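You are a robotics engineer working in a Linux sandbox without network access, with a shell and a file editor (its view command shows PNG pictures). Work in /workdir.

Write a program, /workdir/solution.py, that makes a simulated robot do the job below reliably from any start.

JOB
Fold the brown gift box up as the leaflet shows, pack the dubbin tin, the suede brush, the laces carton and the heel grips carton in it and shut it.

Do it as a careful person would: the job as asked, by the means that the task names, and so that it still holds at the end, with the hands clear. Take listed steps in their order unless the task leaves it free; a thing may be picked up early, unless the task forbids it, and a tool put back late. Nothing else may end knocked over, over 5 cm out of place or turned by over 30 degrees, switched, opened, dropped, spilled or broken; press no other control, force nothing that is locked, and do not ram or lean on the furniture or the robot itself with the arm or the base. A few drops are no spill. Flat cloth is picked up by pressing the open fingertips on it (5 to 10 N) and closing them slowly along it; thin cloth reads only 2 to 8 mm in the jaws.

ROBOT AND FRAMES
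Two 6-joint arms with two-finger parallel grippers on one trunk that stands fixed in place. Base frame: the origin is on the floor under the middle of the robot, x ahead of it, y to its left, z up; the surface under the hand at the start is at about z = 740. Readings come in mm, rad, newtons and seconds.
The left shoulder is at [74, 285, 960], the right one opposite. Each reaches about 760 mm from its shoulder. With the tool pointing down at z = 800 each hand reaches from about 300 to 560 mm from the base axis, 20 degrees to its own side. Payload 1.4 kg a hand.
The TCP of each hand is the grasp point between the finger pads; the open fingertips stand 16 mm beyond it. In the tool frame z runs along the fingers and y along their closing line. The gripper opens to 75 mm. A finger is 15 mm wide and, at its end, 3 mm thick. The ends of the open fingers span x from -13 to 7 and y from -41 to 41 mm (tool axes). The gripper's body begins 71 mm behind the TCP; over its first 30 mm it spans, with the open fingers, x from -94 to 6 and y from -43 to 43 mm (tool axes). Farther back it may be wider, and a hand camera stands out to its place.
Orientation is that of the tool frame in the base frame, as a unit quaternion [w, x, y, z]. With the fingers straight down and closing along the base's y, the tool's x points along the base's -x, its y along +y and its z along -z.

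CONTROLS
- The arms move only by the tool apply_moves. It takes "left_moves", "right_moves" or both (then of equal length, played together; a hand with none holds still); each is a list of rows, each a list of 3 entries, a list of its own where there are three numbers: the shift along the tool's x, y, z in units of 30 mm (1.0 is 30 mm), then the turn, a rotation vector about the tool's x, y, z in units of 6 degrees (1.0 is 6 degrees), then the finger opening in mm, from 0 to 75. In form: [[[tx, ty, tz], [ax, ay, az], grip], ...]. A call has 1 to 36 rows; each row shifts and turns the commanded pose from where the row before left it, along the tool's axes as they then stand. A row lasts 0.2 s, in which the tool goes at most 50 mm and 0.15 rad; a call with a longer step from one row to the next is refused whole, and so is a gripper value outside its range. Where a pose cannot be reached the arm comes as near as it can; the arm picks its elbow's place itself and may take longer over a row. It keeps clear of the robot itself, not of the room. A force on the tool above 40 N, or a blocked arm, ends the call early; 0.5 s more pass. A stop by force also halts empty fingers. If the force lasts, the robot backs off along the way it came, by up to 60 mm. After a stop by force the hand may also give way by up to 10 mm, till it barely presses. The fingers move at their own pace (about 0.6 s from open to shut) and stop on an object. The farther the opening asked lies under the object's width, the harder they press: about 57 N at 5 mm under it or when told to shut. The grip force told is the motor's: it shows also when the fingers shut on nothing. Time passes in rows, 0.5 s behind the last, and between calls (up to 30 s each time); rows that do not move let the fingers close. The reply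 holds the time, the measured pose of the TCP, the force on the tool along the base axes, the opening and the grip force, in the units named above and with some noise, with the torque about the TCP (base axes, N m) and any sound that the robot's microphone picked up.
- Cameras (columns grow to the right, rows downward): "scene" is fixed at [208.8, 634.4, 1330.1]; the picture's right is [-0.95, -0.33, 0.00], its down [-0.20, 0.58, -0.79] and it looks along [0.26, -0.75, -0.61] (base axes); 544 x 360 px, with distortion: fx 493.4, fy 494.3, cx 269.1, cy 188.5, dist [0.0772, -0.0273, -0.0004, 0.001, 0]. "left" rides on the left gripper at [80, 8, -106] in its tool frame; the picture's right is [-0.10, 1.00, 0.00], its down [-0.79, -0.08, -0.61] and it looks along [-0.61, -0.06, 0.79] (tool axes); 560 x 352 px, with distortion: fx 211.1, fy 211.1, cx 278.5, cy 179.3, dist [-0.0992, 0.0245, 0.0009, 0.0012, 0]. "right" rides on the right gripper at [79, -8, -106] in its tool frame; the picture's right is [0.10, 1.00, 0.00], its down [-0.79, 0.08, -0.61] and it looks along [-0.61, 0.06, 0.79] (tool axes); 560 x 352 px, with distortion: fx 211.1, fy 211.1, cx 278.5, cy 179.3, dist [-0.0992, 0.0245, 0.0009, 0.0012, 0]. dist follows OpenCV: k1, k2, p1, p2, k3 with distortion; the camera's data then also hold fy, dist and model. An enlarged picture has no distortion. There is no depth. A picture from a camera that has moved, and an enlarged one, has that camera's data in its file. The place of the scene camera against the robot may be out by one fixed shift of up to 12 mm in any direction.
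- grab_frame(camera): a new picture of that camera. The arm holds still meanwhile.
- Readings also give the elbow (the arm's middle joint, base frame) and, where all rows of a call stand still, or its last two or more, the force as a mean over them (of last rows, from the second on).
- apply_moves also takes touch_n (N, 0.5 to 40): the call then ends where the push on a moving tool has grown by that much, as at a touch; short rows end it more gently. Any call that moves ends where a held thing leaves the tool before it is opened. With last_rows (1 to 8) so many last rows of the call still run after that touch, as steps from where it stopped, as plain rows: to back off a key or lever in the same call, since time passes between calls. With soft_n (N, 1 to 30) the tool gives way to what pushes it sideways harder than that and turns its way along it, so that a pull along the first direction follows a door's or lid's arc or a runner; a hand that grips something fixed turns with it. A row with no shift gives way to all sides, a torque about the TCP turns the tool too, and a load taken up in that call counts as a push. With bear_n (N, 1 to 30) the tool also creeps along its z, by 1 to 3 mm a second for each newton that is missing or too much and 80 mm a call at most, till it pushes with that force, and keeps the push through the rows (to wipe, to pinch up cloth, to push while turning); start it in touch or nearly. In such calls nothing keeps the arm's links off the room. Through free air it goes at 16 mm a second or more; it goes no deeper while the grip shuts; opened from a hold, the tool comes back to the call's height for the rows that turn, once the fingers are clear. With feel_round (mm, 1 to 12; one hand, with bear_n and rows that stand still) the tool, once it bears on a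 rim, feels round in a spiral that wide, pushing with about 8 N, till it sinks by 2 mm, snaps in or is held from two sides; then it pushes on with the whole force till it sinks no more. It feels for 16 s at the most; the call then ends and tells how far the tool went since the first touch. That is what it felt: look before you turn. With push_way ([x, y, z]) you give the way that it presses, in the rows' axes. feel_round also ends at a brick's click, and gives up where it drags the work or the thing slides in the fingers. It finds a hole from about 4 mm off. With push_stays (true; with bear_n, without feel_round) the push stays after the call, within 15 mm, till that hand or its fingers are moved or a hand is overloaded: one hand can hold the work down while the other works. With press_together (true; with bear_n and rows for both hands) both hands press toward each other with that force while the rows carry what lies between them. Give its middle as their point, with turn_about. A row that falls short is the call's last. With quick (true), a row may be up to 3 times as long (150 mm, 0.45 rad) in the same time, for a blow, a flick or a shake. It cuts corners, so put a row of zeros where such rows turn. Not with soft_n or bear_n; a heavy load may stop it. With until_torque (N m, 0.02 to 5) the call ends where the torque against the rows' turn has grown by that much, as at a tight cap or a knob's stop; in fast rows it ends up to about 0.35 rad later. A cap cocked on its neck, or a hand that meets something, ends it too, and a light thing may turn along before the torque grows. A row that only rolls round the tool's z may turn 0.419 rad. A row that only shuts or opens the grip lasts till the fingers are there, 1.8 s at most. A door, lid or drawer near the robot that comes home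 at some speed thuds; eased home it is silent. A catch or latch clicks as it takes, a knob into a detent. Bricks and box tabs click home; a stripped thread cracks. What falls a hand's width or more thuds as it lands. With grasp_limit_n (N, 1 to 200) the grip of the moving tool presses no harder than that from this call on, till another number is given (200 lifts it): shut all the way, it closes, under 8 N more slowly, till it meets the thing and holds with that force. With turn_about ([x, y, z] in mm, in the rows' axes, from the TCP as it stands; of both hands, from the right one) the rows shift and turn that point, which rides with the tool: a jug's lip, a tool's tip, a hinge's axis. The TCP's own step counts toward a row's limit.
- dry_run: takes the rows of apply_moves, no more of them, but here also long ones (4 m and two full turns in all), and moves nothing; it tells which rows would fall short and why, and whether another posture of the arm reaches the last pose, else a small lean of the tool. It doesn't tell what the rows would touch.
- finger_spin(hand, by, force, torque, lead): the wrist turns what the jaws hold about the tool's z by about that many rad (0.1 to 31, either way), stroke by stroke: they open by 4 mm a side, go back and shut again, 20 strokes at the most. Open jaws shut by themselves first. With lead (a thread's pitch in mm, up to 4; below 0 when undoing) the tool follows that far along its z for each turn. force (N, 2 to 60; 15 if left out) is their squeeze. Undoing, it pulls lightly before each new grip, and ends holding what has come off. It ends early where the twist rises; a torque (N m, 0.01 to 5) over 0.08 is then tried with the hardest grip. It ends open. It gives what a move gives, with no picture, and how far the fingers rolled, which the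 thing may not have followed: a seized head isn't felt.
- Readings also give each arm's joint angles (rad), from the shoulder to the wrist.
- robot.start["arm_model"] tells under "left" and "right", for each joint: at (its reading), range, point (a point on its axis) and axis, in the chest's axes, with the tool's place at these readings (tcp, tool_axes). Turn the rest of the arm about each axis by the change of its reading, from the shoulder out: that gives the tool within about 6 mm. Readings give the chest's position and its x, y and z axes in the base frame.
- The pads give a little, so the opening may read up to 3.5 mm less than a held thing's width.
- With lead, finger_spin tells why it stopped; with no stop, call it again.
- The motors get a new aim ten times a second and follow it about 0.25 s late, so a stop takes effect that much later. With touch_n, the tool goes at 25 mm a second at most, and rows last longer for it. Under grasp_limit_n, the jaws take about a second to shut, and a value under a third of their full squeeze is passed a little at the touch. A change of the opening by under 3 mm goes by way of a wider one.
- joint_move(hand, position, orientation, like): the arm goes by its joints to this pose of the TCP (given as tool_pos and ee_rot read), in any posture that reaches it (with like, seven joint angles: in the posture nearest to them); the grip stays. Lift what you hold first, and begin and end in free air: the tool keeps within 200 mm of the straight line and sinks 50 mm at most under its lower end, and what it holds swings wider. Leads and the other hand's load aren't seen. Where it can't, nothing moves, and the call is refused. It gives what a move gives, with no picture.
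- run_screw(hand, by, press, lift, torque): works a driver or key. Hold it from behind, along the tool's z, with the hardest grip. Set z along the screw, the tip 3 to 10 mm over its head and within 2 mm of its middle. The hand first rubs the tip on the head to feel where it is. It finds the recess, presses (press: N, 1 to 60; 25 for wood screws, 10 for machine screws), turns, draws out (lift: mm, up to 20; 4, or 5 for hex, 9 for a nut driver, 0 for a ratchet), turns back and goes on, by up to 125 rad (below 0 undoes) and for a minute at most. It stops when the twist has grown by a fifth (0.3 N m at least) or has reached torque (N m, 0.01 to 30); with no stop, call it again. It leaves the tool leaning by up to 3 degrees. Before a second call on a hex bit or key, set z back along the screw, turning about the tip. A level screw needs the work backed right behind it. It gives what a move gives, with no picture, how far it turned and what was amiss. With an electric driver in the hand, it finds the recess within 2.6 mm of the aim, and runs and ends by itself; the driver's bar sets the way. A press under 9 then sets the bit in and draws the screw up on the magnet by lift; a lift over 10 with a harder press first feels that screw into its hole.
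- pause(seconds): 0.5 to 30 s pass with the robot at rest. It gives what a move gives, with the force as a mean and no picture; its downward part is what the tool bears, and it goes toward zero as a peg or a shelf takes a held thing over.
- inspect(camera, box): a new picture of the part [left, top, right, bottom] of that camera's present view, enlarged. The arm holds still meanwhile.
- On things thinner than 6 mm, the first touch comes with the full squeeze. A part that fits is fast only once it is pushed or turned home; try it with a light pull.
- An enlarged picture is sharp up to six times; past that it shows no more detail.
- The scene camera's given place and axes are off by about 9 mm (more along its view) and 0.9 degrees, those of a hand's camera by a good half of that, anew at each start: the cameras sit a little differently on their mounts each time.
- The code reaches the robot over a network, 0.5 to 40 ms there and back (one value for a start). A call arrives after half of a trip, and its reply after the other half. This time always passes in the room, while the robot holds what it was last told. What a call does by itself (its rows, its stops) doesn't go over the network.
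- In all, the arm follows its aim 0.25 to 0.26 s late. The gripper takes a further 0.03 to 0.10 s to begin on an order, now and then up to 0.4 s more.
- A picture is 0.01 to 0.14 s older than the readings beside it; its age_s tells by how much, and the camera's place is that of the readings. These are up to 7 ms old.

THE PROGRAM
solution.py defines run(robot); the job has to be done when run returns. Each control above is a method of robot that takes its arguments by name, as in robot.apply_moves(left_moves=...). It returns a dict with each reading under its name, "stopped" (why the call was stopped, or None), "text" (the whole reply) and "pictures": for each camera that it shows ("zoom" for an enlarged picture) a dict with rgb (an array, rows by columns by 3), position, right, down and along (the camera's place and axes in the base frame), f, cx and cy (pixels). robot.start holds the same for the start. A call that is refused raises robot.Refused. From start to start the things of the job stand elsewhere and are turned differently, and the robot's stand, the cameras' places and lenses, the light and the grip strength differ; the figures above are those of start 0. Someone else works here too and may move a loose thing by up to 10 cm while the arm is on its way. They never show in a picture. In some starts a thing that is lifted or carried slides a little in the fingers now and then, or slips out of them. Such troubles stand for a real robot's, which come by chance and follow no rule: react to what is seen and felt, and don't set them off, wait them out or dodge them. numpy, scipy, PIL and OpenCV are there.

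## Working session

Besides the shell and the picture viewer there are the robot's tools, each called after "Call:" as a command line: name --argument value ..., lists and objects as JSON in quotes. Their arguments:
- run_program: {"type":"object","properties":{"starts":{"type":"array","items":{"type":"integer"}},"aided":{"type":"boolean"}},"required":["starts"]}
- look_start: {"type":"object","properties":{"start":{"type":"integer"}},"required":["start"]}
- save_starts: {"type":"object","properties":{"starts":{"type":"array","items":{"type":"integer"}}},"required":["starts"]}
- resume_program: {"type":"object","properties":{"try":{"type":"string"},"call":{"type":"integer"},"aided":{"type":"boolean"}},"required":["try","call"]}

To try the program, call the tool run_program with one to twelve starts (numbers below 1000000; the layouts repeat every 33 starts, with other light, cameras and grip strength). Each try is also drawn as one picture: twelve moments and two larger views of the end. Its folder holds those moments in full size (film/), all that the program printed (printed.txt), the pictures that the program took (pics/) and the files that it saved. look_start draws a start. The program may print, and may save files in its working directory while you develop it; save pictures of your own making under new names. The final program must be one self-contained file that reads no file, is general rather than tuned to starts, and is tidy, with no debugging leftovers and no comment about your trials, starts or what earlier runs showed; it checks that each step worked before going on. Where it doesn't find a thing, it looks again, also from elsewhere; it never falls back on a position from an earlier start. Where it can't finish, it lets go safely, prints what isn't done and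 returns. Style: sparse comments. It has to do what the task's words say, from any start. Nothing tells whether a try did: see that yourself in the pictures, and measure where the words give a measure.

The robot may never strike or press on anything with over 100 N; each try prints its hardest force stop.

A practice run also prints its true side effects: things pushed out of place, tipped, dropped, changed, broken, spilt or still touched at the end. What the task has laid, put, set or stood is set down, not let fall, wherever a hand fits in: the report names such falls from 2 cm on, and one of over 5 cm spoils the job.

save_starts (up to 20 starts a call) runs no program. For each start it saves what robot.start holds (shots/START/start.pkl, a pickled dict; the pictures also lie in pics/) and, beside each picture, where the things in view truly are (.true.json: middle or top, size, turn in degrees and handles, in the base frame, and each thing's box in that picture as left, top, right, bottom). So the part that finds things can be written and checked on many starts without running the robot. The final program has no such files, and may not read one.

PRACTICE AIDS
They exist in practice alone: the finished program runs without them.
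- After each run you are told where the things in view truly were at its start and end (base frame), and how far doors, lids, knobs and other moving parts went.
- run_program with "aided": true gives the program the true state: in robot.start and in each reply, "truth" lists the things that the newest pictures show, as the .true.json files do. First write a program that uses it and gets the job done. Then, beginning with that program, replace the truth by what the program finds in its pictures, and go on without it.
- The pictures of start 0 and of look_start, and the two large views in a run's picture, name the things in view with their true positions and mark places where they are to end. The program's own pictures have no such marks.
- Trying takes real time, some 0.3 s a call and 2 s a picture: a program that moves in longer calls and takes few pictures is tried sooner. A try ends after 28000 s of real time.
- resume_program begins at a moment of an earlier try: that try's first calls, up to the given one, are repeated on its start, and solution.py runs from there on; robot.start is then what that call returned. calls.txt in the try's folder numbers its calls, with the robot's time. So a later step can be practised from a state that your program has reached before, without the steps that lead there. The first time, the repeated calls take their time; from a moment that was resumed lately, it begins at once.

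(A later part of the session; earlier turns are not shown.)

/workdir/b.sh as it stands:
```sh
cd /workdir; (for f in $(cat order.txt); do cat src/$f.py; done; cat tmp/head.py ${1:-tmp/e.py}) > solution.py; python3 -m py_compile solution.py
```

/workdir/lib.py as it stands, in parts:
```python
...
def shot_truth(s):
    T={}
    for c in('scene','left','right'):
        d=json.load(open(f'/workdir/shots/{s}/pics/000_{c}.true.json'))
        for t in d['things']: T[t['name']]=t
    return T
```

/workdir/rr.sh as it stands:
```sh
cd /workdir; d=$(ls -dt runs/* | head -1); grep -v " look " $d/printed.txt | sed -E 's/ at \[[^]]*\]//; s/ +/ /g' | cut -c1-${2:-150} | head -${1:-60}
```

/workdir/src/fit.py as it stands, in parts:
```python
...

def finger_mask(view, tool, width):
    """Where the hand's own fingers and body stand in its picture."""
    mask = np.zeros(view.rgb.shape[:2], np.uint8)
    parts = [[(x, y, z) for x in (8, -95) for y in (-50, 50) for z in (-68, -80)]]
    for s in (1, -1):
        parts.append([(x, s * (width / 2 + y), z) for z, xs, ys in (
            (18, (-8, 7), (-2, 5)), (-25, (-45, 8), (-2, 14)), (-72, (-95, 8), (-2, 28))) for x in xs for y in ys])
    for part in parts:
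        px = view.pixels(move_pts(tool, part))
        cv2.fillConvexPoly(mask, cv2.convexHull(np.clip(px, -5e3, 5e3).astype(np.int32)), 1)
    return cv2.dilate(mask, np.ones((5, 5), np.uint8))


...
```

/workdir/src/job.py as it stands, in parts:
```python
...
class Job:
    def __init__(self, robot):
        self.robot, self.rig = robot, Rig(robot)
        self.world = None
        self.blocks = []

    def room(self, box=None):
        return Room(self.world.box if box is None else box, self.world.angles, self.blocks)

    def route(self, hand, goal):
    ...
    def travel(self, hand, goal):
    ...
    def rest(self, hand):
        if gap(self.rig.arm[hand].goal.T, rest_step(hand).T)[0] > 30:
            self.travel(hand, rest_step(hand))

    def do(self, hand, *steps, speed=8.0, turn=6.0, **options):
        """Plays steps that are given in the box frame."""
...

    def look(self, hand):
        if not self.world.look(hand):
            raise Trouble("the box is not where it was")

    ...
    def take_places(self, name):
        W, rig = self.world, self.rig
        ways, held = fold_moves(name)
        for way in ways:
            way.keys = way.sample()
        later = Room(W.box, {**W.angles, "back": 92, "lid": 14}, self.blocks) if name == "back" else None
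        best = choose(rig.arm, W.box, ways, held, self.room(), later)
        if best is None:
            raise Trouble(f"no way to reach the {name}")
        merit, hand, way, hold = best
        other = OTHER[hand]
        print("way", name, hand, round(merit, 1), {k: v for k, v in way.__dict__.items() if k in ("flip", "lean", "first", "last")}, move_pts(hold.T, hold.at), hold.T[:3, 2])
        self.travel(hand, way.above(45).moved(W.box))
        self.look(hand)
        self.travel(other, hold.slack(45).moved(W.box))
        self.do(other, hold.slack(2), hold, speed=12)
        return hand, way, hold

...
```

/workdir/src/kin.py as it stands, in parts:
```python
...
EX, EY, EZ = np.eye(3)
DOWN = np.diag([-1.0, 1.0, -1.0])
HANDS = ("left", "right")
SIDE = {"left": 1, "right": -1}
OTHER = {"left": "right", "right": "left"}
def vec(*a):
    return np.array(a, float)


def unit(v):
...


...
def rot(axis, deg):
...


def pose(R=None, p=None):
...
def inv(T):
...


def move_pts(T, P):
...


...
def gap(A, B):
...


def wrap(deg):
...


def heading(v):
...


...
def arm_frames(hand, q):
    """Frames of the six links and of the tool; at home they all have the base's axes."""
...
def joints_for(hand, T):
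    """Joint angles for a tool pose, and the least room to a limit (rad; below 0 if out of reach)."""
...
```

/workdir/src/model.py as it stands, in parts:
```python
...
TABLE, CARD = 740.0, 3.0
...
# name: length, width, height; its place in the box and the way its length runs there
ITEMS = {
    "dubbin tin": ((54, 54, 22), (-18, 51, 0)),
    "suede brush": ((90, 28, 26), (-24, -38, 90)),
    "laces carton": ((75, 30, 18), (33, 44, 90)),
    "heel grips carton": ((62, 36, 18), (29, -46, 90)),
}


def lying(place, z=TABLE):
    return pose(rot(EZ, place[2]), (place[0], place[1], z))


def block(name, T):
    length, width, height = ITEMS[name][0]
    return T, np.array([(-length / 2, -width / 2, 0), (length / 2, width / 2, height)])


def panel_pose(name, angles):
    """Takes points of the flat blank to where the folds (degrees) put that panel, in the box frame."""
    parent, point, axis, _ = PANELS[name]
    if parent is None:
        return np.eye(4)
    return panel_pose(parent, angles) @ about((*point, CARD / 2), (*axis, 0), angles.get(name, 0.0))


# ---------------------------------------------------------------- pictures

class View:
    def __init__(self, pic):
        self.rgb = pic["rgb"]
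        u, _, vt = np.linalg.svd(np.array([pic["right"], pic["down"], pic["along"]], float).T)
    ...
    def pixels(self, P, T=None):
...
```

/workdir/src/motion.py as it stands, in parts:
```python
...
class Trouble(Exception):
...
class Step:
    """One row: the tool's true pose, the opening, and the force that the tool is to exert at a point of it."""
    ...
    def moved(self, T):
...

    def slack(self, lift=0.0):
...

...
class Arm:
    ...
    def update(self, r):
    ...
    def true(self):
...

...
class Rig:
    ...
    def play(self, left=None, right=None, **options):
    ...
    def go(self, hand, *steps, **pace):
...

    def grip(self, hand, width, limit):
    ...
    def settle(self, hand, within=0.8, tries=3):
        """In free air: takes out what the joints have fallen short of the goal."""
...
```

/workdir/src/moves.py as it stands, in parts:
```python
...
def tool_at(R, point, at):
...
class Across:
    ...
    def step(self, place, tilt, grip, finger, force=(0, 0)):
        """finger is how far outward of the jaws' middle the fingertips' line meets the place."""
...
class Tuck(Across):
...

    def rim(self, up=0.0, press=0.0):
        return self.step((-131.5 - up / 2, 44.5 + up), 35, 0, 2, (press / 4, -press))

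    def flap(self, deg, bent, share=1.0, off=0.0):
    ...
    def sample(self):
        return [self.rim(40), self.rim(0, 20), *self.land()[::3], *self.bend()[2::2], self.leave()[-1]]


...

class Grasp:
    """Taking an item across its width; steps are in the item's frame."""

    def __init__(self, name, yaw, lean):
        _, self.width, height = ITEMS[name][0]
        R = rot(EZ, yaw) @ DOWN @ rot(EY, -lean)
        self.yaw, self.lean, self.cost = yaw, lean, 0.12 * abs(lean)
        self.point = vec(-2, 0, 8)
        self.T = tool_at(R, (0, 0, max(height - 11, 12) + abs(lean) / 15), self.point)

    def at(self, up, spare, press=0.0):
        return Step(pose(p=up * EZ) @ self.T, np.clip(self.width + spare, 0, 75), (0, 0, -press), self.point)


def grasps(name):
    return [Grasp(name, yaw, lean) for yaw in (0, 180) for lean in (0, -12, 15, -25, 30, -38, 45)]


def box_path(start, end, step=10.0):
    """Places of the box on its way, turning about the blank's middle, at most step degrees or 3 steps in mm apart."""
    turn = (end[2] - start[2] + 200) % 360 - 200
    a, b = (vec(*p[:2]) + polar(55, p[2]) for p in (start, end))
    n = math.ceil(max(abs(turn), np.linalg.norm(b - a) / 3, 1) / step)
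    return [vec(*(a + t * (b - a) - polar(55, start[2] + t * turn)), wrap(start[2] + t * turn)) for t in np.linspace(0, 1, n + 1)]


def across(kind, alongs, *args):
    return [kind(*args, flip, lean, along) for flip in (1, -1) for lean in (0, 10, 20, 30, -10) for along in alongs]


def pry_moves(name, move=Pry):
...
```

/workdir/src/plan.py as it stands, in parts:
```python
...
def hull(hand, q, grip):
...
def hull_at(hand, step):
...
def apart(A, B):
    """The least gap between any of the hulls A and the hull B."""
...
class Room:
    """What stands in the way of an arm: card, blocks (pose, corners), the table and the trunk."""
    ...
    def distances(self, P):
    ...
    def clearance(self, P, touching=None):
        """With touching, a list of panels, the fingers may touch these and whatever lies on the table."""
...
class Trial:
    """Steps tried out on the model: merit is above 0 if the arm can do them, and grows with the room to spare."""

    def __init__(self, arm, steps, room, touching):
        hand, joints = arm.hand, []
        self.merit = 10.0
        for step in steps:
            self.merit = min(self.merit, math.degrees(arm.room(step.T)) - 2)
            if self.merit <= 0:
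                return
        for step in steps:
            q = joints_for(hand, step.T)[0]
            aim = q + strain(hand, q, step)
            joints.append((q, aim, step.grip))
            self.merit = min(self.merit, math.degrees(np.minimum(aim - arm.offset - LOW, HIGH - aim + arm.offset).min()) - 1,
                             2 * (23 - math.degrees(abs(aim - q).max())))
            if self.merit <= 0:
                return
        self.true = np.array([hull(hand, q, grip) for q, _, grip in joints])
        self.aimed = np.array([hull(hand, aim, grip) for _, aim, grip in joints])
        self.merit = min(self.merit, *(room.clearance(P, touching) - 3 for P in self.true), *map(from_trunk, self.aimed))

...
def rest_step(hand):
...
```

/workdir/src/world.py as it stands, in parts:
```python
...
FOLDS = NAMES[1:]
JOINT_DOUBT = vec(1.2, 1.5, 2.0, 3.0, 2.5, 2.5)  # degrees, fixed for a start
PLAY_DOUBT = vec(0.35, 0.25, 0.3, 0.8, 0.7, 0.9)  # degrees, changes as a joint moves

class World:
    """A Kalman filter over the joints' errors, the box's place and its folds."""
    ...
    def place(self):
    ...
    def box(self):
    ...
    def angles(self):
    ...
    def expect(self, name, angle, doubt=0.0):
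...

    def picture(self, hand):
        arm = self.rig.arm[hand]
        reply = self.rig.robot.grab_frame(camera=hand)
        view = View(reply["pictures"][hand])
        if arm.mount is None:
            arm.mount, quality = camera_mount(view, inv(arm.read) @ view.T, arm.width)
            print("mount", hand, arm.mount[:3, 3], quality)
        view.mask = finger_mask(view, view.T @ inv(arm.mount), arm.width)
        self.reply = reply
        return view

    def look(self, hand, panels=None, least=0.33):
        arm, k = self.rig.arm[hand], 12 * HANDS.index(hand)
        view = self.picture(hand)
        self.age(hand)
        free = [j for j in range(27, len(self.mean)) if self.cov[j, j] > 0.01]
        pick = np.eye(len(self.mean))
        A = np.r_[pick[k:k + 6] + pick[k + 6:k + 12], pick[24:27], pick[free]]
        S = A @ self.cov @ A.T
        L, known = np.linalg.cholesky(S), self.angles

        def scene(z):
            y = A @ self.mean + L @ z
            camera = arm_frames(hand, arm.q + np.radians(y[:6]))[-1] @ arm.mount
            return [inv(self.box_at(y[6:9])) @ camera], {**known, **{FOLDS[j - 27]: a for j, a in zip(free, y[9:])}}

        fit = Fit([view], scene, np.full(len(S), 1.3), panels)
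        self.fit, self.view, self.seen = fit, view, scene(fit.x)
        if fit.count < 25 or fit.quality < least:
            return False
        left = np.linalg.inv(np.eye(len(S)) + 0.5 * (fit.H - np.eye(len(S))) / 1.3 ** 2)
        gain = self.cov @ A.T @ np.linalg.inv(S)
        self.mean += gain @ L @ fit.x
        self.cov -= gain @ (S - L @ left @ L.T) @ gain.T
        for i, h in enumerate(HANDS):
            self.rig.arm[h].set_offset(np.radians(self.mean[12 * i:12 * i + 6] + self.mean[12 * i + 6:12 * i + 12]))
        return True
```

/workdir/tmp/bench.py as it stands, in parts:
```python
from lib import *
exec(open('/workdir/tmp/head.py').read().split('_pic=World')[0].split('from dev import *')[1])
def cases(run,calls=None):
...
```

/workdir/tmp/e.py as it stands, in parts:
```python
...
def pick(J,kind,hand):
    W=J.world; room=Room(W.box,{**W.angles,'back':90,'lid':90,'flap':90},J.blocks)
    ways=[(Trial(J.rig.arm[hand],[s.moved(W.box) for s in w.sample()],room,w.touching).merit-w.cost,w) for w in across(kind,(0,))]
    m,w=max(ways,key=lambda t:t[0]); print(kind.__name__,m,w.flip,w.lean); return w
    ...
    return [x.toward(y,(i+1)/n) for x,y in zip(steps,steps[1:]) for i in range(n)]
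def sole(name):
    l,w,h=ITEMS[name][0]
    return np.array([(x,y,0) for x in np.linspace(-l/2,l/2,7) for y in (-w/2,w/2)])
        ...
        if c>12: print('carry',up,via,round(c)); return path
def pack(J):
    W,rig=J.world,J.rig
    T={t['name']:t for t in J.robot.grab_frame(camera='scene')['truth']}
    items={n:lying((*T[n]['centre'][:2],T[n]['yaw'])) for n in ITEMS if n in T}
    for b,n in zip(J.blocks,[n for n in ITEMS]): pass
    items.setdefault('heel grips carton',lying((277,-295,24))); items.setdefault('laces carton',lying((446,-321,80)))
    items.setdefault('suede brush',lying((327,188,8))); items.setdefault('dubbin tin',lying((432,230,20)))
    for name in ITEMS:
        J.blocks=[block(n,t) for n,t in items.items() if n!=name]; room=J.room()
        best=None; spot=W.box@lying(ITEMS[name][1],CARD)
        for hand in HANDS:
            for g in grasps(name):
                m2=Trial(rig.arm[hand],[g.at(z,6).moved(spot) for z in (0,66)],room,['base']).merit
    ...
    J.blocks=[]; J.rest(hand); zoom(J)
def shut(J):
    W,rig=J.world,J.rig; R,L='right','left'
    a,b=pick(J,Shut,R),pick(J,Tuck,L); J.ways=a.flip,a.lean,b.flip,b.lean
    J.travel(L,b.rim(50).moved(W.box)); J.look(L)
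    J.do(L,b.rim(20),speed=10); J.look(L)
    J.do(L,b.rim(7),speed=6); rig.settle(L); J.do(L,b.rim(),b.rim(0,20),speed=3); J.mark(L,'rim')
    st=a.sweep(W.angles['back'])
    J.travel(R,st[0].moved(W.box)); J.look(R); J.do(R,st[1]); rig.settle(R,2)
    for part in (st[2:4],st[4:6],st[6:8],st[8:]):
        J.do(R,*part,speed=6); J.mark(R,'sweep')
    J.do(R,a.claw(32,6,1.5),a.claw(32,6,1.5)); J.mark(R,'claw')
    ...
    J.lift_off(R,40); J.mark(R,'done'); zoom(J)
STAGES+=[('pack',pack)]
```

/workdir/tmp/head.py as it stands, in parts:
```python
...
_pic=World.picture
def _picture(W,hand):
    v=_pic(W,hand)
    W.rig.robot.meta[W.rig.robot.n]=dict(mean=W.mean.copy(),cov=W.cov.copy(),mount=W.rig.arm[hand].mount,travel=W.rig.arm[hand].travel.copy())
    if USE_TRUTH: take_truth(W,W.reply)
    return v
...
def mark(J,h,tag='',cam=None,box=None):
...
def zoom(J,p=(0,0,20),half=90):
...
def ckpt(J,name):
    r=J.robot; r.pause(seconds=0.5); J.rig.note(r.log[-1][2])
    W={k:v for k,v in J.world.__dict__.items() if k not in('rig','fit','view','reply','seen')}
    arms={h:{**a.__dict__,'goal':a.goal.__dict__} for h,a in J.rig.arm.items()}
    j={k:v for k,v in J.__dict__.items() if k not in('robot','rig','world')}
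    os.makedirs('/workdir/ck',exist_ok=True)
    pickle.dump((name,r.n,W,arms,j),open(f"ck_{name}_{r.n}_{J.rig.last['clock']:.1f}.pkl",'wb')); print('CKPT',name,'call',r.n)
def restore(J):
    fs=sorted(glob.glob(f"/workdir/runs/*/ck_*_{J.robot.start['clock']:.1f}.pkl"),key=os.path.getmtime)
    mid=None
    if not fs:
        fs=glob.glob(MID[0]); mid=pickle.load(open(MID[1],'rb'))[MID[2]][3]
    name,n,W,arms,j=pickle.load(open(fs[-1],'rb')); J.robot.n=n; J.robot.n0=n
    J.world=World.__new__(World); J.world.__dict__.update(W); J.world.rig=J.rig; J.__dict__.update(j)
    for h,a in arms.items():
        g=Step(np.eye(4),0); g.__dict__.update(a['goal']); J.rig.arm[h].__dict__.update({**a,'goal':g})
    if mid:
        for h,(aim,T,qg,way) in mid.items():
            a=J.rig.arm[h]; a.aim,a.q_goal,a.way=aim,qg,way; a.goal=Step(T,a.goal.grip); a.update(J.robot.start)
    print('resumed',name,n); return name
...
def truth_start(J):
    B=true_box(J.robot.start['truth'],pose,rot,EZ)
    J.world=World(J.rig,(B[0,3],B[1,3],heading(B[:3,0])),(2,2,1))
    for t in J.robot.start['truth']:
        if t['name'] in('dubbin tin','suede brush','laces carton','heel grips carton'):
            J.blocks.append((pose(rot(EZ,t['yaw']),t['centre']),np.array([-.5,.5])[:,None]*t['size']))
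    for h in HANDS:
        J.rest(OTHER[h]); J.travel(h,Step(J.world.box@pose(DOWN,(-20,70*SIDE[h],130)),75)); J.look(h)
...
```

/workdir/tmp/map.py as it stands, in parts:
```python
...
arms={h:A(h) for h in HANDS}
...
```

```bash
cd /workdir
python3 - <<'E'
import re
p='/workdir/src/model.py'; s=open(p).read()
a=s.index('ITEMS = {'); b=s.index('def panel_pose')
s=s[:a]+'''ITEMS = {
    "laces carton": ((75, 30, 18), (32, -44, 90)),
    "heel grips carton": ((62, 36, 18), (29, 40, 90)),
    "suede brush": ((90, 28, 26), (-25, 39, 90)),
    "dubbin tin": ((54, 54, 22), (-19, -52, 0)),
}


def lying(place, z=TABLE):
    return pose(rot(EZ, place[2]), (place[0], place[1], z))


class Item:
    """One of the things to pack: its size as it lies, and the pose of the middle of its underside."""

    def __init__(self, name, T, size=None):
        self.name, self.T, self.size = name, T, vec(*(size or ITEMS[name][0]))
        self.round = name == "dubbin tin"
        self.bounds = np.array([(-0.5, -0.5, 0), (0.5, 0.5, 1)]) * self.size

    def sole(self):
        if self.round:
            return np.array([(*self.size[0] / 2 * vec(math.cos(a), math.sin(a)), 0) for a in np.arange(14) * math.pi / 7])
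        return np.array([(x, y, 0) for x in np.linspace(-0.5, 0.5, 7) for y in (-0.5, 0.5)]) * self.size

    def alike(self, T):
        return [T @ pose(rot(EZ, turn)) for turn in range(0, 360, 30 if self.round else 180)]


'''+s[b:]
open(p,'w').write(s)

p='/workdir/src/moves.py'; s=open(p).read()
a=s.index('class Grasp:'); b=s.index('def box_path')
s=s[:a]+'''class Grasp:
    """Taking an item across its width; steps are in the item's frame."""

    def __init__(self, item, lean):
        self.width, self.lean, self.point = item.size[1], lean, vec(-2, 0, 8)
        self.T = tool_at(DOWN @ rot(EY, -lean), (0, 0, max(item.size[2] - 11, 12) + abs(lean) / 15), self.point)

    def at(self, up, spare, press=0.0):
        return Step(pose(p=up * EZ) @ self.T, np.clip(self.width + spare, 0, 75), (0, 0, -press), self.point)


def choose_grasp(arms, item, spots, room, spare):
    """The best way to take the item to one of the spots, (cost, pose) each: (merit, hand, grasp, from, to), or None."""
    best = None
    for hand, lean in product(HANDS, (0, -12, 15, -25, 30, -38, 45)):
        grasp = Grasp(item, lean)

        def merit(T, opening):
            return Trial(arms[hand], [grasp.at(z, opening).moved(T) for z in (0, 35, 66)], room, ["base"], 0).merit

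        starts = [(m, T) for T in item.alike(item.T) if (m := merit(T, 20)) > 0]
        ends = [(m, cost, T) for cost, spot in spots if starts for T in item.alike(spot) if (m := merit(T, spare)) > 0]
        for (m, A), (n, cost, B) in product(starts, ends):
            value = (m + n) / 2 - cost - 0.12 * abs(lean) - abs(joints_for(hand, A @ grasp.T)[0] - joints_for(hand, B @ grasp.T)[0])[5]
            if best is None or value > best[0]:
                best = value, hand, grasp, A, B
    return best


'''+s[b:]
s=s.replace('''    def rim(self, up=0.0, press=0.0):
        return self.step((-131.5 - up / 2, 44.5 + up), 35, 0, 2, (press / 4, -press))
''','''    def foot(self, up=0.0, press=0.0):
        return self.step((-140 - up / 3, up - CARD / 2), 22, 0, -3, (press / 4, -press))
''').replace("self.rim(40), self.rim(0, 20)","self.foot(60), self.foot(0, 16)")
open(p,'w').write(s)

p='/workdir/src/plan.py'; s=open(p).read()
s=s.replace("def __init__(self, arm, steps, room, touching):","def __init__(self, arm, steps, room, touching, least=3):").replace("room.clearance(P, touching) - 3 for","room.clearance(P, touching) - least for")
open(p,'w').write(s)

p='/workdir/src/world.py'; s=open(p).read()
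s=s.replace("PLAY_DOUBT = vec(0.35, 0.25, 0.3, 0.8, 0.7, 0.9)","PLAY_DOUBT = vec(0.45, 0.5, 0.6, 0.9, 0.7, 0.9)")
s=s.replace("def picture(self, hand):","def picture(self, hand, held=None):").replace("finger_mask(view, view.T @ inv(arm.mount), arm.width)","finger_mask(view, view.T @ inv(arm.mount), arm.width, held)")
s=s.replace("def look(self, hand, panels=None, least=0.33):","def look(self, hand, held=None, panels=None, least=0.33):").replace("view = self.picture(hand)","view = self.picture(hand, held)")
open(p,'w').write(s)

p='/workdir/src/fit.py'; s=open(p).read()
s=s.replace('''def finger_mask(view, tool, width):
    """Where the hand's own fingers and body stand in its picture."""''','''def finger_mask(view, tool, width, held=None):
    """Where the hand's own fingers and body, and the corners of what it holds, stand in its picture."""''')
s=s.replace("    for part in parts:\n        px = view.pixels(move_pts(tool, part))","    for part in parts + ([] if held is None else [held]):\n        px = view.pixels(move_pts(tool, part))")
open(p,'w').write(s)

p='/workdir/src/job.py'; s=open(p).read()
s=s.replace('''        self.blocks = []

    def room(self, box=None):
        return Room(self.world.box if box is None else box, self.world.angles, self.blocks)
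''','''        self.items, self.packed = {}, {}

    def blocks(self, without=None):
        inside = [(self.world.box @ item.T, item.bounds) for item in self.packed.values()]
        return [(item.T, item.bounds) for item in self.items.values() if item is not without] + inside

    def room(self, box=None, folds=None, without=None):
        return Room(self.world.box if box is None else box, {**self.world.angles, **(folds or {})}, self.blocks(without))
''')
s=s.replace('''Room(W.box, {**W.angles, "back": 92, "lid": 14}, self.blocks)''','''self.room(folds={"back": 92, "lid": 14})''')
s=s.replace('''    def look(self, hand):
        if not self.world.look(hand):''','''    def look(self, hand, held=None):
        if not self.world.look(hand, held):''')
s+='''
    def carry_route(self, hand, item, grasp, A, B):
        """Low over the table, and round the lid rather than over it."""
        arm, room = self.rig.arm[hand], self.room(without=item)
        other = hull_at(OTHER[hand], self.rig.arm[OTHER[hand]].goal)
        qa, qb = (joints_for(hand, grasp.at(66, 0).moved(T).T)[0] for T in (A, B))
        a, b = (move_pts(grasp.at(66, 0).moved(T).T, grasp.point) for T in (A, B))
        sole, best = move_pts(inv(grasp.T), item.sole()), (0, None)
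        for up, via in product((0, 40, 90, 130), ([], [(170, -170), (50, -170)], [(170, 170), (50, 170)])):
            corners = np.array([a, a + up * EZ, *(move_pts(self.world.box, (*p, b[2] + up - TABLE)) for p in via), b + up * EZ, b])
            far = np.r_[0, np.cumsum(np.linalg.norm(np.diff(corners, axis=0), axis=1) + 0.01)]
            times = np.linspace(0, 1, math.ceil(max(far[-1] / 20, math.degrees(abs(qb - qa).max()) / 6)) + 1)
            path = [Step(tool_at(arm_frames(hand, qa + t * (qb - qa))[-1][:3, :3], [np.interp(t * far[-1], far, c) for c in corners.T],
                                 grasp.point), 0, at=grasp.point) for t in times]
            if min(arm.room(s.T) for s in path) < 0.02:
                continue
            hulls = [hull(hand, joints_for(hand, s.T)[0], grasp.width) for s in path]
            clear = min(min(room.clearance(P), apart(P, other) - 20, room.distances(move_pts(s.T, sole)).min()) for P, s in zip(hulls, path))
            if clear > best[0]:
                best = clear, path
            if clear > 12:
                print("   carry", up, via, round(clear))
                break
        if best[1] is None:
            raise Trouble(f"no free way for the {item.name}")
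        return best[1]

    def pick(self, name, spots, spare):
        """Lifts the item in a way that suits one of the spots, and takes it over there."""
        rig = self.rig
        for _ in range(5):
            item = self.items[name]
            best = choose_grasp(rig.arm, item, spots(), self.room(without=item), spare)
            if best is None:
                raise Trouble(f"no way to take the {name}")
            _, hand, grasp, A, B = best
            print("pick", name, best[:2], grasp.lean, heading(A[:3, 0]), heading(B[:3, 0]))
            arm, above = rig.arm[hand], grasp.at(66, 45).moved(A)
            self.rest(OTHER[hand])
            if max(np.divide(gap(arm.goal.T, above.T), (14, 14))) > 1:
                self.travel(hand, above)
                self.find(name, hand)
                continue
            route = self.carry_route(hand, item, grasp, A, B)
            rig.go(hand, grasp.at(30, 22).moved(A), speed=12)
            rig.settle(hand, 1.5)
            rig.go(hand, grasp.at(0, 22).moved(A), speed=8)
            rig.settle(hand, 2)
            rig.grip(hand, 0, 30)
            self.mark(hand, "gripped")
            if abs(arm.width + 1.5 - grasp.width) < 4:
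                rig.go(hand, grasp.at(66, -75).moved(A), speed=12)
                rig.play(**{hand: route})
                if abs(arm.width + 1.5 - grasp.width) < 4:
                    return hand, grasp, B
            rig.grip(hand, 75, 200)
            rig.go(hand, arm.goal.slack(60))
            self.find(name, hand)
        raise Trouble(f"the {name} cannot be picked up")

    def put(self, hand, grasp, T, spare):
        """Sets the held item down and lets go; if it does not get down, lifts it again and tells so."""
        rig, arm = self.rig, self.rig.arm[hand]
        for up in (45, 9):
            rig.go(hand, grasp.at(up, -75).moved(T), speed=8)
            rig.settle(hand, 1.3, 2)
        rig.go(hand, grasp.at(-2, -75).moved(T), grasp.at(-2, -75, 3).moved(T), speed=4)
        self.mark(hand, "down")
        down = arm.true()[2, 3] - arm.goal.T[2, 3] < 11
        rig.play(**{hand: [grasp.at(0, spare if down else -75).moved(T)] * 3}, grasp_limit_n=30)
        rig.go(hand, grasp.at(66, spare if down else -75).moved(T), speed=10)
        return down

    def pack(self, name):
        W, spot = self.world, lying(ITEMS[name][1], CARD)
        hand, grasp, B = self.pick(name, lambda: [(0, W.box @ spot)], 6)
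        item, spot = self.items[name], inv(W.box) @ B
        corners = move_pts(inv(grasp.T), list(product(*(item.bounds + [[-4], [4]]).T)))
        for _ in range(3):
            self.look(hand, corners)
            if self.put(hand, grasp, W.box @ spot, 7):
                break
        item.T = spot
        self.packed[name] = self.items.pop(name)
'''
open(p,'w').write(s)

p='/workdir/tmp/head.py'; s=open(p).read()
s=s.replace("def _picture(W,hand):\n    v=_pic(W,hand)","def _picture(W,hand,held=None):\n    v=_pic(W,hand,held)")
s=s.replace("    j={k:v for k,v in J.__dict__.items() if k not in('robot','rig','world')}\n","    j={k:v for k,v in J.__dict__.items() if k not in('robot','rig','world')}\n    for k in('items','packed'): j[k]={n:(i.T,tuple(i.size)) for n,i in j[k].items()}\n")
s=s.replace("J.__dict__.update(j)\n","j.pop('blocks',0); J.__dict__.update(j)\n    for k in('items','packed'): setattr(J,k,{n:Item(n,*a) for n,a in getattr(J,k).items()})\n")
s=s.replace("""            J.blocks.append((pose(rot(EZ,t['yaw']),t['centre']),np.array([-.5,.5])[:,None]*t['size']))""","""            J.items[t['name']]=Item(t['name'],lying((*t['centre'][:2],t['yaw'])))""")
s+='''
def true_find(J,name,hand):
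    J.world.picture(hand)
    for t in J.world.reply['truth']:
        if t['name']==name: J.items[name]=Item(name,lying((*t['centre'][:2],t['yaw'])))
if not hasattr(Job,'find'): Job.find=true_find
def lies(J,cam):
    for t in J.robot.grab_frame(camera=cam)['truth']:
        if t['name'] in J.packed: print('   lies',t['name'],move_pts(inv(J.world.box),t['centre']),round(wrap(t['yaw']-J.world.place[2])),t['tilt'])
'''
open(p,'w').write(s)

p='/workdir/tmp/e.py'; s=open(p).read()
a=s.index('def sole('); b=s.index('def shut(')
s=s[:a]+'''def pack(J):
    for n,p in {'heel grips carton':(277,-295,24),'laces carton':(446,-321,80),'suede brush':(327,188,8),'dubbin tin':(432,230,20)}.items(): J.items[n]=Item(n,lying(p))
    for n in ITEMS: J.pack(n)
    lies(J,'left'); zoom(J)
'''+s[b:]
s=s.replace("room=Room(W.box,{**W.angles,'back':90,'lid':90,'flap':90},J.blocks)","room=J.room(folds={'back':90,'lid':90,'flap':90})")
s=s.replace('''    J.travel(L,b.rim(50).moved(W.box)); J.look(L)
    J.do(L,b.rim(20),speed=10); J.look(L)
    J.do(L,b.rim(7),speed=6); rig.settle(L); J.do(L,b.rim(),b.rim(0,20),speed=3); J.mark(L,'rim')
''','''    J.travel(L,b.foot(70).moved(W.box)); J.look(L)
    J.do(L,b.foot(8),speed=10); rig.settle(L,1.5); J.do(L,b.foot(-2),b.foot(0,16),speed=4); J.mark(L,'foot')
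''')
s=s.replace("STAGES+=[('pack',pack)]","STAGES+=[('pack',pack),('shut',shut)]")
open(p,'w').write(s)
E
sh b.sh
```

```text
(no output)
```

Call:
resume_program --try "060_start4" --call 412 --aided true

```text
start 4: the program ran to its end; ended at 779 s after 19 calls; force stops 0; side effects: gift laces is still touched; gift flap is still touched; picture: runs/068_start4/film.png
truly, at the start (base frame, mm): brown gift box middle [369.0, -44.0, 741.0], turned -91.0 degrees; dubbin tin middle [432.0, 230.0, 751.0], turned 20.0 degrees; brown gift box inside top [370.0, -44.0, 743.0], turned -91.0 degrees; suede brush middle [327.0, 188.0, 753.0], turned 8.0 degrees; laces carton middle [494.0, -262.0, 749.0], turned 38.0 degrees; heel grips carton middle [277.0, -295.0, 749.0], turned 24.0 degrees; brown gift box right front ear middle [275.0, -165.0, 741.0], turned to -0.0 degrees (shut 90.0, open 0.0); brown gift box right side middle [366.0, -168.0, 741.0], turned to 0.0 degrees (shut 90.0, open 0.0); brown gift box front wall middle [279.0, -43.0, 741.0], turned to -0.0 degrees (shut 90.0, open 0.0); brown gift box wall top middle [255.0, -42.0, 741.0], turned to -0.0 degrees (shut 90.0, open 0.0); brown gift box inner wall middle [230.0, -41.0, 741.0], turned to 0.0 degrees (shut 90.0, open 0.0); brown gift box left front ear middle [280.0, 80.0, 741.0], turned to -0.0 degrees (shut 90.0, open 0.0); brown gift box right back ear middle [455.0, -169.0, 741.0], turned to 0.0 degrees (shut 90.0, open 0.0); brown gift box left side middle [371.0, 79.0, 741.0], turned to 0.0 degrees (shut 90.0, open 0.0); brown gift box back wall middle [458.0, -46.0, 741.0], turned to -0.0 degrees (shut 90.0, open 0.0); brown gift box left back ear middle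 [460.0, 77.0, 741.0], turned to 0.0 degrees (shut 90.0, open 0.0)
truly, at the end (base frame, mm): brown gift box middle [456.0, 171.0, 741.0], turned 160.0 degrees; dubbin tin middle [448.0, 276.0, 751.0], turned -12.0 degrees; suede brush middle [316.0, 204.0, 753.0], turned 31.0 degrees; laces carton middle [387.0, -31.0, 811.0], turned 159.0 degrees; heel grips carton middle [277.0, -295.0, 749.0], turned 24.0 degrees; brown gift box lid flap middle [398.0, 12.0, 889.0], turned to 54.7 degrees (shut 90.0, open 0.0); brown gift box lid middle [410.0, 44.0, 823.0], turned to 1.1 degrees (shut 90.0, open 0.0); brown gift box left lid wing middle [504.0, 22.0, 836.0], turned to 93.3 degrees (shut 90.0, open 0.0); brown gift box right lid wing middle [321.0, 88.0, 836.0], turned to 84.3 degrees (shut 90.0, open 0.0); brown gift box back wall middle [428.0, 94.0, 758.0], turned to 50.2 degrees (shut 90.0, open 0.0); skate wheel middle [292.0, 377.0, 776.0], turned 0.0 degrees; brown gift box right back ear middle [361.0, 135.0, 763.0], turned to 86.4 degrees (shut 90.0, open 0.0); brown gift box right side middle [360.0, 205.0, 763.0], turned to 89.6 degrees (shut 90.0, open 0.0); thumb nut middle [373.0, 362.0, 756.0], turned -90.0 degrees; skate wheel middle [292.0, 457.0, 776.0], turned 0.0 degrees; yellow cone cushion middle [373.0, 417.0, 754.0], turned -90.0 degrees
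truly, parts that move: brown gift box right front ear turns from 90 (shut) to 0 (open) degrees: -0 at the start, -0 to -0 on the way, -0 at the end; brown gift box right side turns from 90 (shut) to 0 (open) degrees: 0 at the start, 0 to 89.6 on the way, 89.6 at the end; brown gift box front wall turns from 90 (shut) to 0 (open) degrees: -0 at the start, -0 to 89.3 on the way, 89.3 at the end; brown gift box wall top turns from 90 (shut) to 0 (open) degrees: -0 at the start, -0 to 94 on the way, 94 at the end; brown gift box inner wall turns from 90 (shut) to 0 (open) degrees: 0 at the start, 0 to 85 on the way, 85 at the end; brown gift box left front ear turns from 90 (shut) to 0 (open) degrees: -0 at the start, -0 to -0 on the way, -0 at the end; brown gift box right back ear turns from 90 (shut) to 0 (open) degrees: 0 at the start, 0 to 86.4 on the way, 86.4 at the end; brown gift box left side turns from 90 (shut) to 0 (open) degrees: 0 at the start, 0 to 89.6 on the way, 89.6 at the end
resumed back 412
pick laces carton (np.float64(8.013390377891849), 'right') -12 -100.00000000000001 -22.024591619350378
pick laces carton (np.float64(8.0132298367888), 'right') -12 -100.00000000000001 -22.000000000000014
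425 gripped at [286.1 131.1  14.3] err [-0.6  2.4  1.5] F [-1.  -8.5  2.5] w 28.8 25.6 box[434, -7, 741]y248t0 Lw=93 lid=1 flap=54 Lbe=86 bw=47 Rw=84 Ls=90 Rbe=86
428 look right True q=0.40 n=78 box[456, 170, 741]y250t0 flap=55 lid=1 Lw=93 Rw=84 bw=50 Lbe=86 Rbe=86 Rs=90 Ls=90
TROUBLE the right hand cannot reach ['    rig.go(hand, grasp.at(up, -75).moved(T), speed=8)', '  File "solution.py", line 384, in go', '           ~~~~~~~~~^^^^^^^^^^^^^^^^^^^^^^^^^^^^^^^^^^^^^^^^^^^', '    raise Trouble(f"the {h} hand cannot reach")']
box[456, 170, 741]y250t0 flap=55 lid=1 Lw=93 Rw=84 bw=50 Lbe=86 Rbe=86 Rs=90 Ls=90
box[456, 171, 741]y250t0 flap=55 lid=1 Lw=93 Rw=84 bw=50 Rbe=86 Rs=90
box[456, 171, 741]y250t0 flap=55 lid=1 Lw=93 Rw=84 bw=50 Rbe=86 Rs=90
```

```bash
cd /workdir; sh rr.sh 70 190
```

```text
resumed back 412
pick laces carton (np.float64(8.013390377891849), 'right') -12 -100.00000000000001 -22.024591619350378
pick laces carton (np.float64(8.0132298367888), 'right') -12 -100.00000000000001 -22.000000000000014
425 gripped err [-0.6 2.4 1.5] F [-1. -8.5 2.5] w 28.8 25.6 box[434, -7, 741]y248t0 Lw=93 lid=1 flap=54 Lbe=86 bw=47 Rw=84 Ls=90 Rbe=86
TROUBLE the right hand cannot reach [' rig.go(hand, grasp.at(up, -75).moved(T), speed=8)', ' File "solution.py", line 384, in go', ' ~~~~~~~~~^^^^^^^^^^^^^^^^^^^^^^^^^^^^^^^^^^^^^^^^^^^', ' 
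box[456, 170, 741]y250t0 flap=55 lid=1 Lw=93 Rw=84 bw=50 Lbe=86 Rbe=86 Rs=90 Ls=90
box[456, 171, 741]y250t0 flap=55 lid=1 Lw=93 Rw=84 bw=50 Rbe=86 Rs=90
box[456, 171, 741]y250t0 flap=55 lid=1 Lw=93 Rw=84 bw=50 Rbe=86 Rs=90
```

```bash
cd /workdir; cat > fake.py <<'E'
"""Kinematic stand-in: runs the job's planning without the simulator."""
from lib import *
class FakeRobot:
    def __init__(s,start): s.start=start; s.n=0
    def pause(s,**k): return s.start
class FakeRig(Rig):
    hold=None
    def play(s,left=None,right=None,**o):
        for h,p in(('left',left),('right',right)):
            if not p: continue
            a=s.arm[h]
            if min(a.room(x.T) for x in p)<-0.005: raise Trouble(f'the {h} hand cannot reach')
            a.goal=p[-1]; a.q=joints_for(h,p[-1].T)[0]; a.q_goal=a.q.copy(); a.width=max(p[-1].grip,s.hold or 0) ; s.rows+=len(p); s.log.append((h,p))
        s.calls+=1; return s.last
    def grip(s,h,w,limit):
        a=s.arm[h]; a.goal=Step(a.goal.T,w,a.goal.force,a.goal.at); a.width=max(w,s.hold or 0); s.calls+=1
    def settle(s,*a,**k): pass
def fake_job(layout,place=None,angles={}):
    st=pickle.load(open(f'/workdir/shots/{layout}/start.pkl','rb')); T=shot_truth(layout); b=T['brown gift box']
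    J=Job(FakeRobot(st)); J.rig=FakeRig(J.robot); J.rig.rows=J.rig.calls=0; J.rig.log=[]
    J.world=World(J.rig,place if place is not None else (*b['centre'][:2],wrap(b['yaw']+90)),(2,2,1))
    for k,v in angles.items(): J.world.expect(k,v)
    J.items={n:Item(n,lying((*T[n]['centre'][:2],T[n]['yaw']))) for n in ITEMS}
    return J
World.look=lambda *a,**k:True
Job.mark=lambda *a,**k:None
Job.find=lambda *a,**k:None
FOLDED={n:88 for n in FOLDS}; FOLDED.update(back=47,lid=1,flap=54)
E
cat > tmp/f1.py <<'E'
from fake import *
J=fake_job(4,(434,-7,248),FOLDED); J.items['laces carton'].T=lying((446,-321,80))
for h in HANDS: J.rig.play(**{h:[rest_step(h)]})
it=J.items['laces carton']; W=J.world
_,hand,g,A,B=choose_grasp(J.rig.arm,it,[(0,W.box@lying(ITEMS[it.name][1],CARD))],J.room(without=it),6)
path=J.carry_route(hand,it,g,A,B); room=J.room(without=it); sole=move_pts(inv(g.T),it.sole())
for s in path: print(move_pts(inv(W.box)@s.T,g.point),round(room.clearance(hull(hand,joints_for(hand,s.T)[0],30))),round(room.distances(move_pts(s.T,sole)).min()))
E
./py tmp/f1.py
```

```text
Traceback (most recent call last):
  File "/workdir/tmp/f1.py", line 6, in <module>
    path=J.carry_route(hand,it,g,A,B); room=J.room(without=it); sole=move_pts(inv(g.T),it.sole())
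  File "job", line 374, in carry_route
lib.Trouble: no free way for the laces carton
```

```bash
cd /workdir; cat > tmp/f1.py <<'E'
from fake import *
J=fake_job(4,(434,-7,248),FOLDED); J.items['laces carton'].T=lying((446,-321,80))
for h in HANDS: J.rig.play(**{h:[rest_step(h)]})
it=J.items['laces carton']; W=J.world
_,hand,grasp,A,B=choose_grasp(J.rig.arm,it,[(0,W.box@lying(ITEMS[it.name][1],CARD))],J.room(without=it),6)
room=J.room(without=it); sole=move_pts(inv(grasp.T),it.sole()); arm=J.rig.arm[hand]
qa, qb = (joints_for(hand, grasp.at(66, 0).moved(T).T)[0] for T in (A, B)); print(np.degrees(qa),np.degrees(qb))
a, b = (move_pts(grasp.at(66, 0).moved(T).T, grasp.point) for T in (A, B))
for up, via in product((0, 40, 90, 130), ([], [(170, -170), (50, -170)], [(170, 170), (50, 170)])):
    corners = np.array([a, a + up * EZ, *(move_pts(W.box, (*p, b[2] + up - TABLE)) for p in via), b + up * EZ, b])
    far = np.r_[0, np.cumsum(np.linalg.norm(np.diff(corners, axis=0), axis=1) + 0.01)]
    times = np.linspace(0, 1, math.ceil(max(far[-1] / 20, math.degrees(abs(qb - qa).max()) / 6)) + 1)
    path = [Step(tool_at(arm_frames(hand, qa + t * (qb - qa))[-1][:3, :3], [np.interp(t * far[-1], far, c) for c in corners.T],grasp.point), 0, at=grasp.point) for t in times]
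    print(up,via,'joint',round(min(arm.room(s.T) for s in path),2),'hull',min(round(room.clearance(hull(hand,joints_for(hand,s.T)[0],30))) for s in path),'sole',min(round(room.distances(move_pts(s.T,sole)).min()) for s in path))
E
./py tmp/f1.py
```

```text
[-14.6  33.8  99.5  47.6  78.   85.3] [32.6 53.  65.  69.  80.2 54. ]
0 [] joint 0.33 hull -13 sole -1
0 [(170, -170), (50, -170)] joint 0.33 hull -11 sole 14
0 [(170, 170), (50, 170)] joint -0.98 hull 9 sole 12
40 [] joint 0.27 hull -7 sole -1
40 [(170, -170), (50, -170)] joint 0.24 hull -1 sole 3
40 [(170, 170), (50, 170)] joint -1.18 hull 25 sole 30
90 [] joint 0.15 hull 3 sole 0
90 [(170, -170), (50, -170)] joint 0.13 hull 8 sole -1
90 [(170, 170), (50, 170)] joint -1.54 hull 36 sole 31
130 [] joint 0.02 hull 36 sole 31
130 [(170, -170), (50, -170)] joint -0.02 hull 17 sole 31
130 [(170, 170), (50, 170)] joint -1.91 hull 36 sole 31
```

```bash
cd /workdir; python3 - <<'E'
p='/workdir/src/job.py'; s=open(p).read()
a=s.index('    def carry_route('); b=s.index('    def pick(')
s=s[:a]+'''    def carry_route(self, hand, item, grasp, A, B):
        """As low as the things on the way allow."""
        arm, room = self.rig.arm[hand], self.room(without=item)
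        other = hull_at(OTHER[hand], self.rig.arm[OTHER[hand]].goal)
        qa, qb = (joints_for(hand, grasp.at(66, 0).moved(T).T)[0] for T in (A, B))
        a, b = (move_pts(grasp.at(66, 0).moved(T).T, grasp.point) for T in (A, B))
        sole = move_pts(inv(grasp.T), item.sole())
        for up, early, back in product((0, 40, 80, 110, 135), (0.25, 0), (0, 35, 70)):
            tops = [p + up * EZ - back * unit((p - vec(60, 300 * SIDE[hand], 0)) * (1, 1, 0)) for p in (a + early * (b - a), b + early * (a - b))]
            corners = np.array([a, *tops, b])
            far = np.r_[0, np.cumsum(np.linalg.norm(np.diff(corners, axis=0), axis=1) + 0.01)]
            times = np.linspace(0, 1, math.ceil(max(far[-1] / 18, math.degrees(abs(qb - qa).max()) / 6)) + 1)
            path = [Step(tool_at(arm_frames(hand, qa + t * (qb - qa))[-1][:3, :3], [np.interp(t * far[-1], far, c) for c in corners.T],
                                 grasp.point), 0, at=grasp.point) for t in times]
            hulls = (hull(hand, joints_for(hand, s.T)[0], grasp.width) for s in path)
            if all(arm.room(s.T) > 0.02 and room.distances(move_pts(s.T, sole)).min() > 16 for s in path) and all(
                    min(room.clearance(P), apart(P, other) - 20) > 3 for P in hulls):
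                print("   carry", up, early, back)
                return path
        raise Trouble(f"no free way for the {item.name}")

'''+s[b:]
open(p,'w').write(s)
E
cat > tmp/f1.py <<'E'
from fake import *
for pl in ((434,-7,248),(420,-25,-98)):
    J=fake_job(4,pl,FOLDED); J.items['laces carton'].T=lying((446,-351,80)); J.items['heel grips carton'].T=lying((277,-335,80))
    for h in HANDS: J.rig.play(**{h:[rest_step(h)]})
    for n in ITEMS: J.rig.hold=ITEMS[n][0][1]-1; J.pack(n)
E
./py tmp/f1.py; sh b.sh
```

```text
pick laces carton (np.float64(7.887803824674093), 'right') -12 -100.00000000000001 -22.000000000000018
pick laces carton (np.float64(7.887803824674093), 'right') -12 -100.00000000000001 -22.000000000000018
   carry 110 0.25 0
pick heel grips carton (np.float64(6.155318709044829), 'right') 0 -100.00000000000001 -22.000000000000018
pick heel grips carton (np.float64(6.155318709044829), 'right') 0 -100.00000000000001 -22.000000000000018
   carry 110 0.25 0
pick suede brush (np.float64(6.299306505695412), 'left') 15 8.0 -22.000000000000018
pick suede brush (np.float64(6.299306505695412), 'left') 15 8.0 -22.000000000000018
   carry 0 0.25 0
pick dubbin tin (np.float64(8.491264111417722), 'left') 0 -70.00000000000001 -112.00000000000001
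pick dubbin tin (np.float64(8.491264111417722), 'left') 0 -70.00000000000001 -112.00000000000001
   carry 0 0.25 0
pick laces carton (np.float64(7.625754827480358), 'right') -12 -100.00000000000001 -7.999999999999998
pick laces carton (np.float64(7.625754827480358), 'right') -12 -100.00000000000001 -7.999999999999998
   carry 110 0.25 0
pick heel grips carton (np.float64(5.91194561302214), 'right') 0 -100.00000000000001 -7.999999999999998
pick heel grips carton (np.float64(5.91194561302214), 'right') 0 -100.00000000000001 -7.999999999999998
   carry 110 0.25 0
pick suede brush (np.float64(6.570749473934597), 'left') 15 8.0 -7.999999999999998
pick suede brush (np.float64(6.570749473934597), 'left') 15 8.0 -7.999999999999998
   carry 0 0.25 0
pick dubbin tin (np.float64(8.653174389897803), 'left') 0 -70.00000000000001 -98.0
pick dubbin tin (np.float64(8.653174389897803), 'left') 0 -70.00000000000001 -98.0
   carry 0 0.25 0
```

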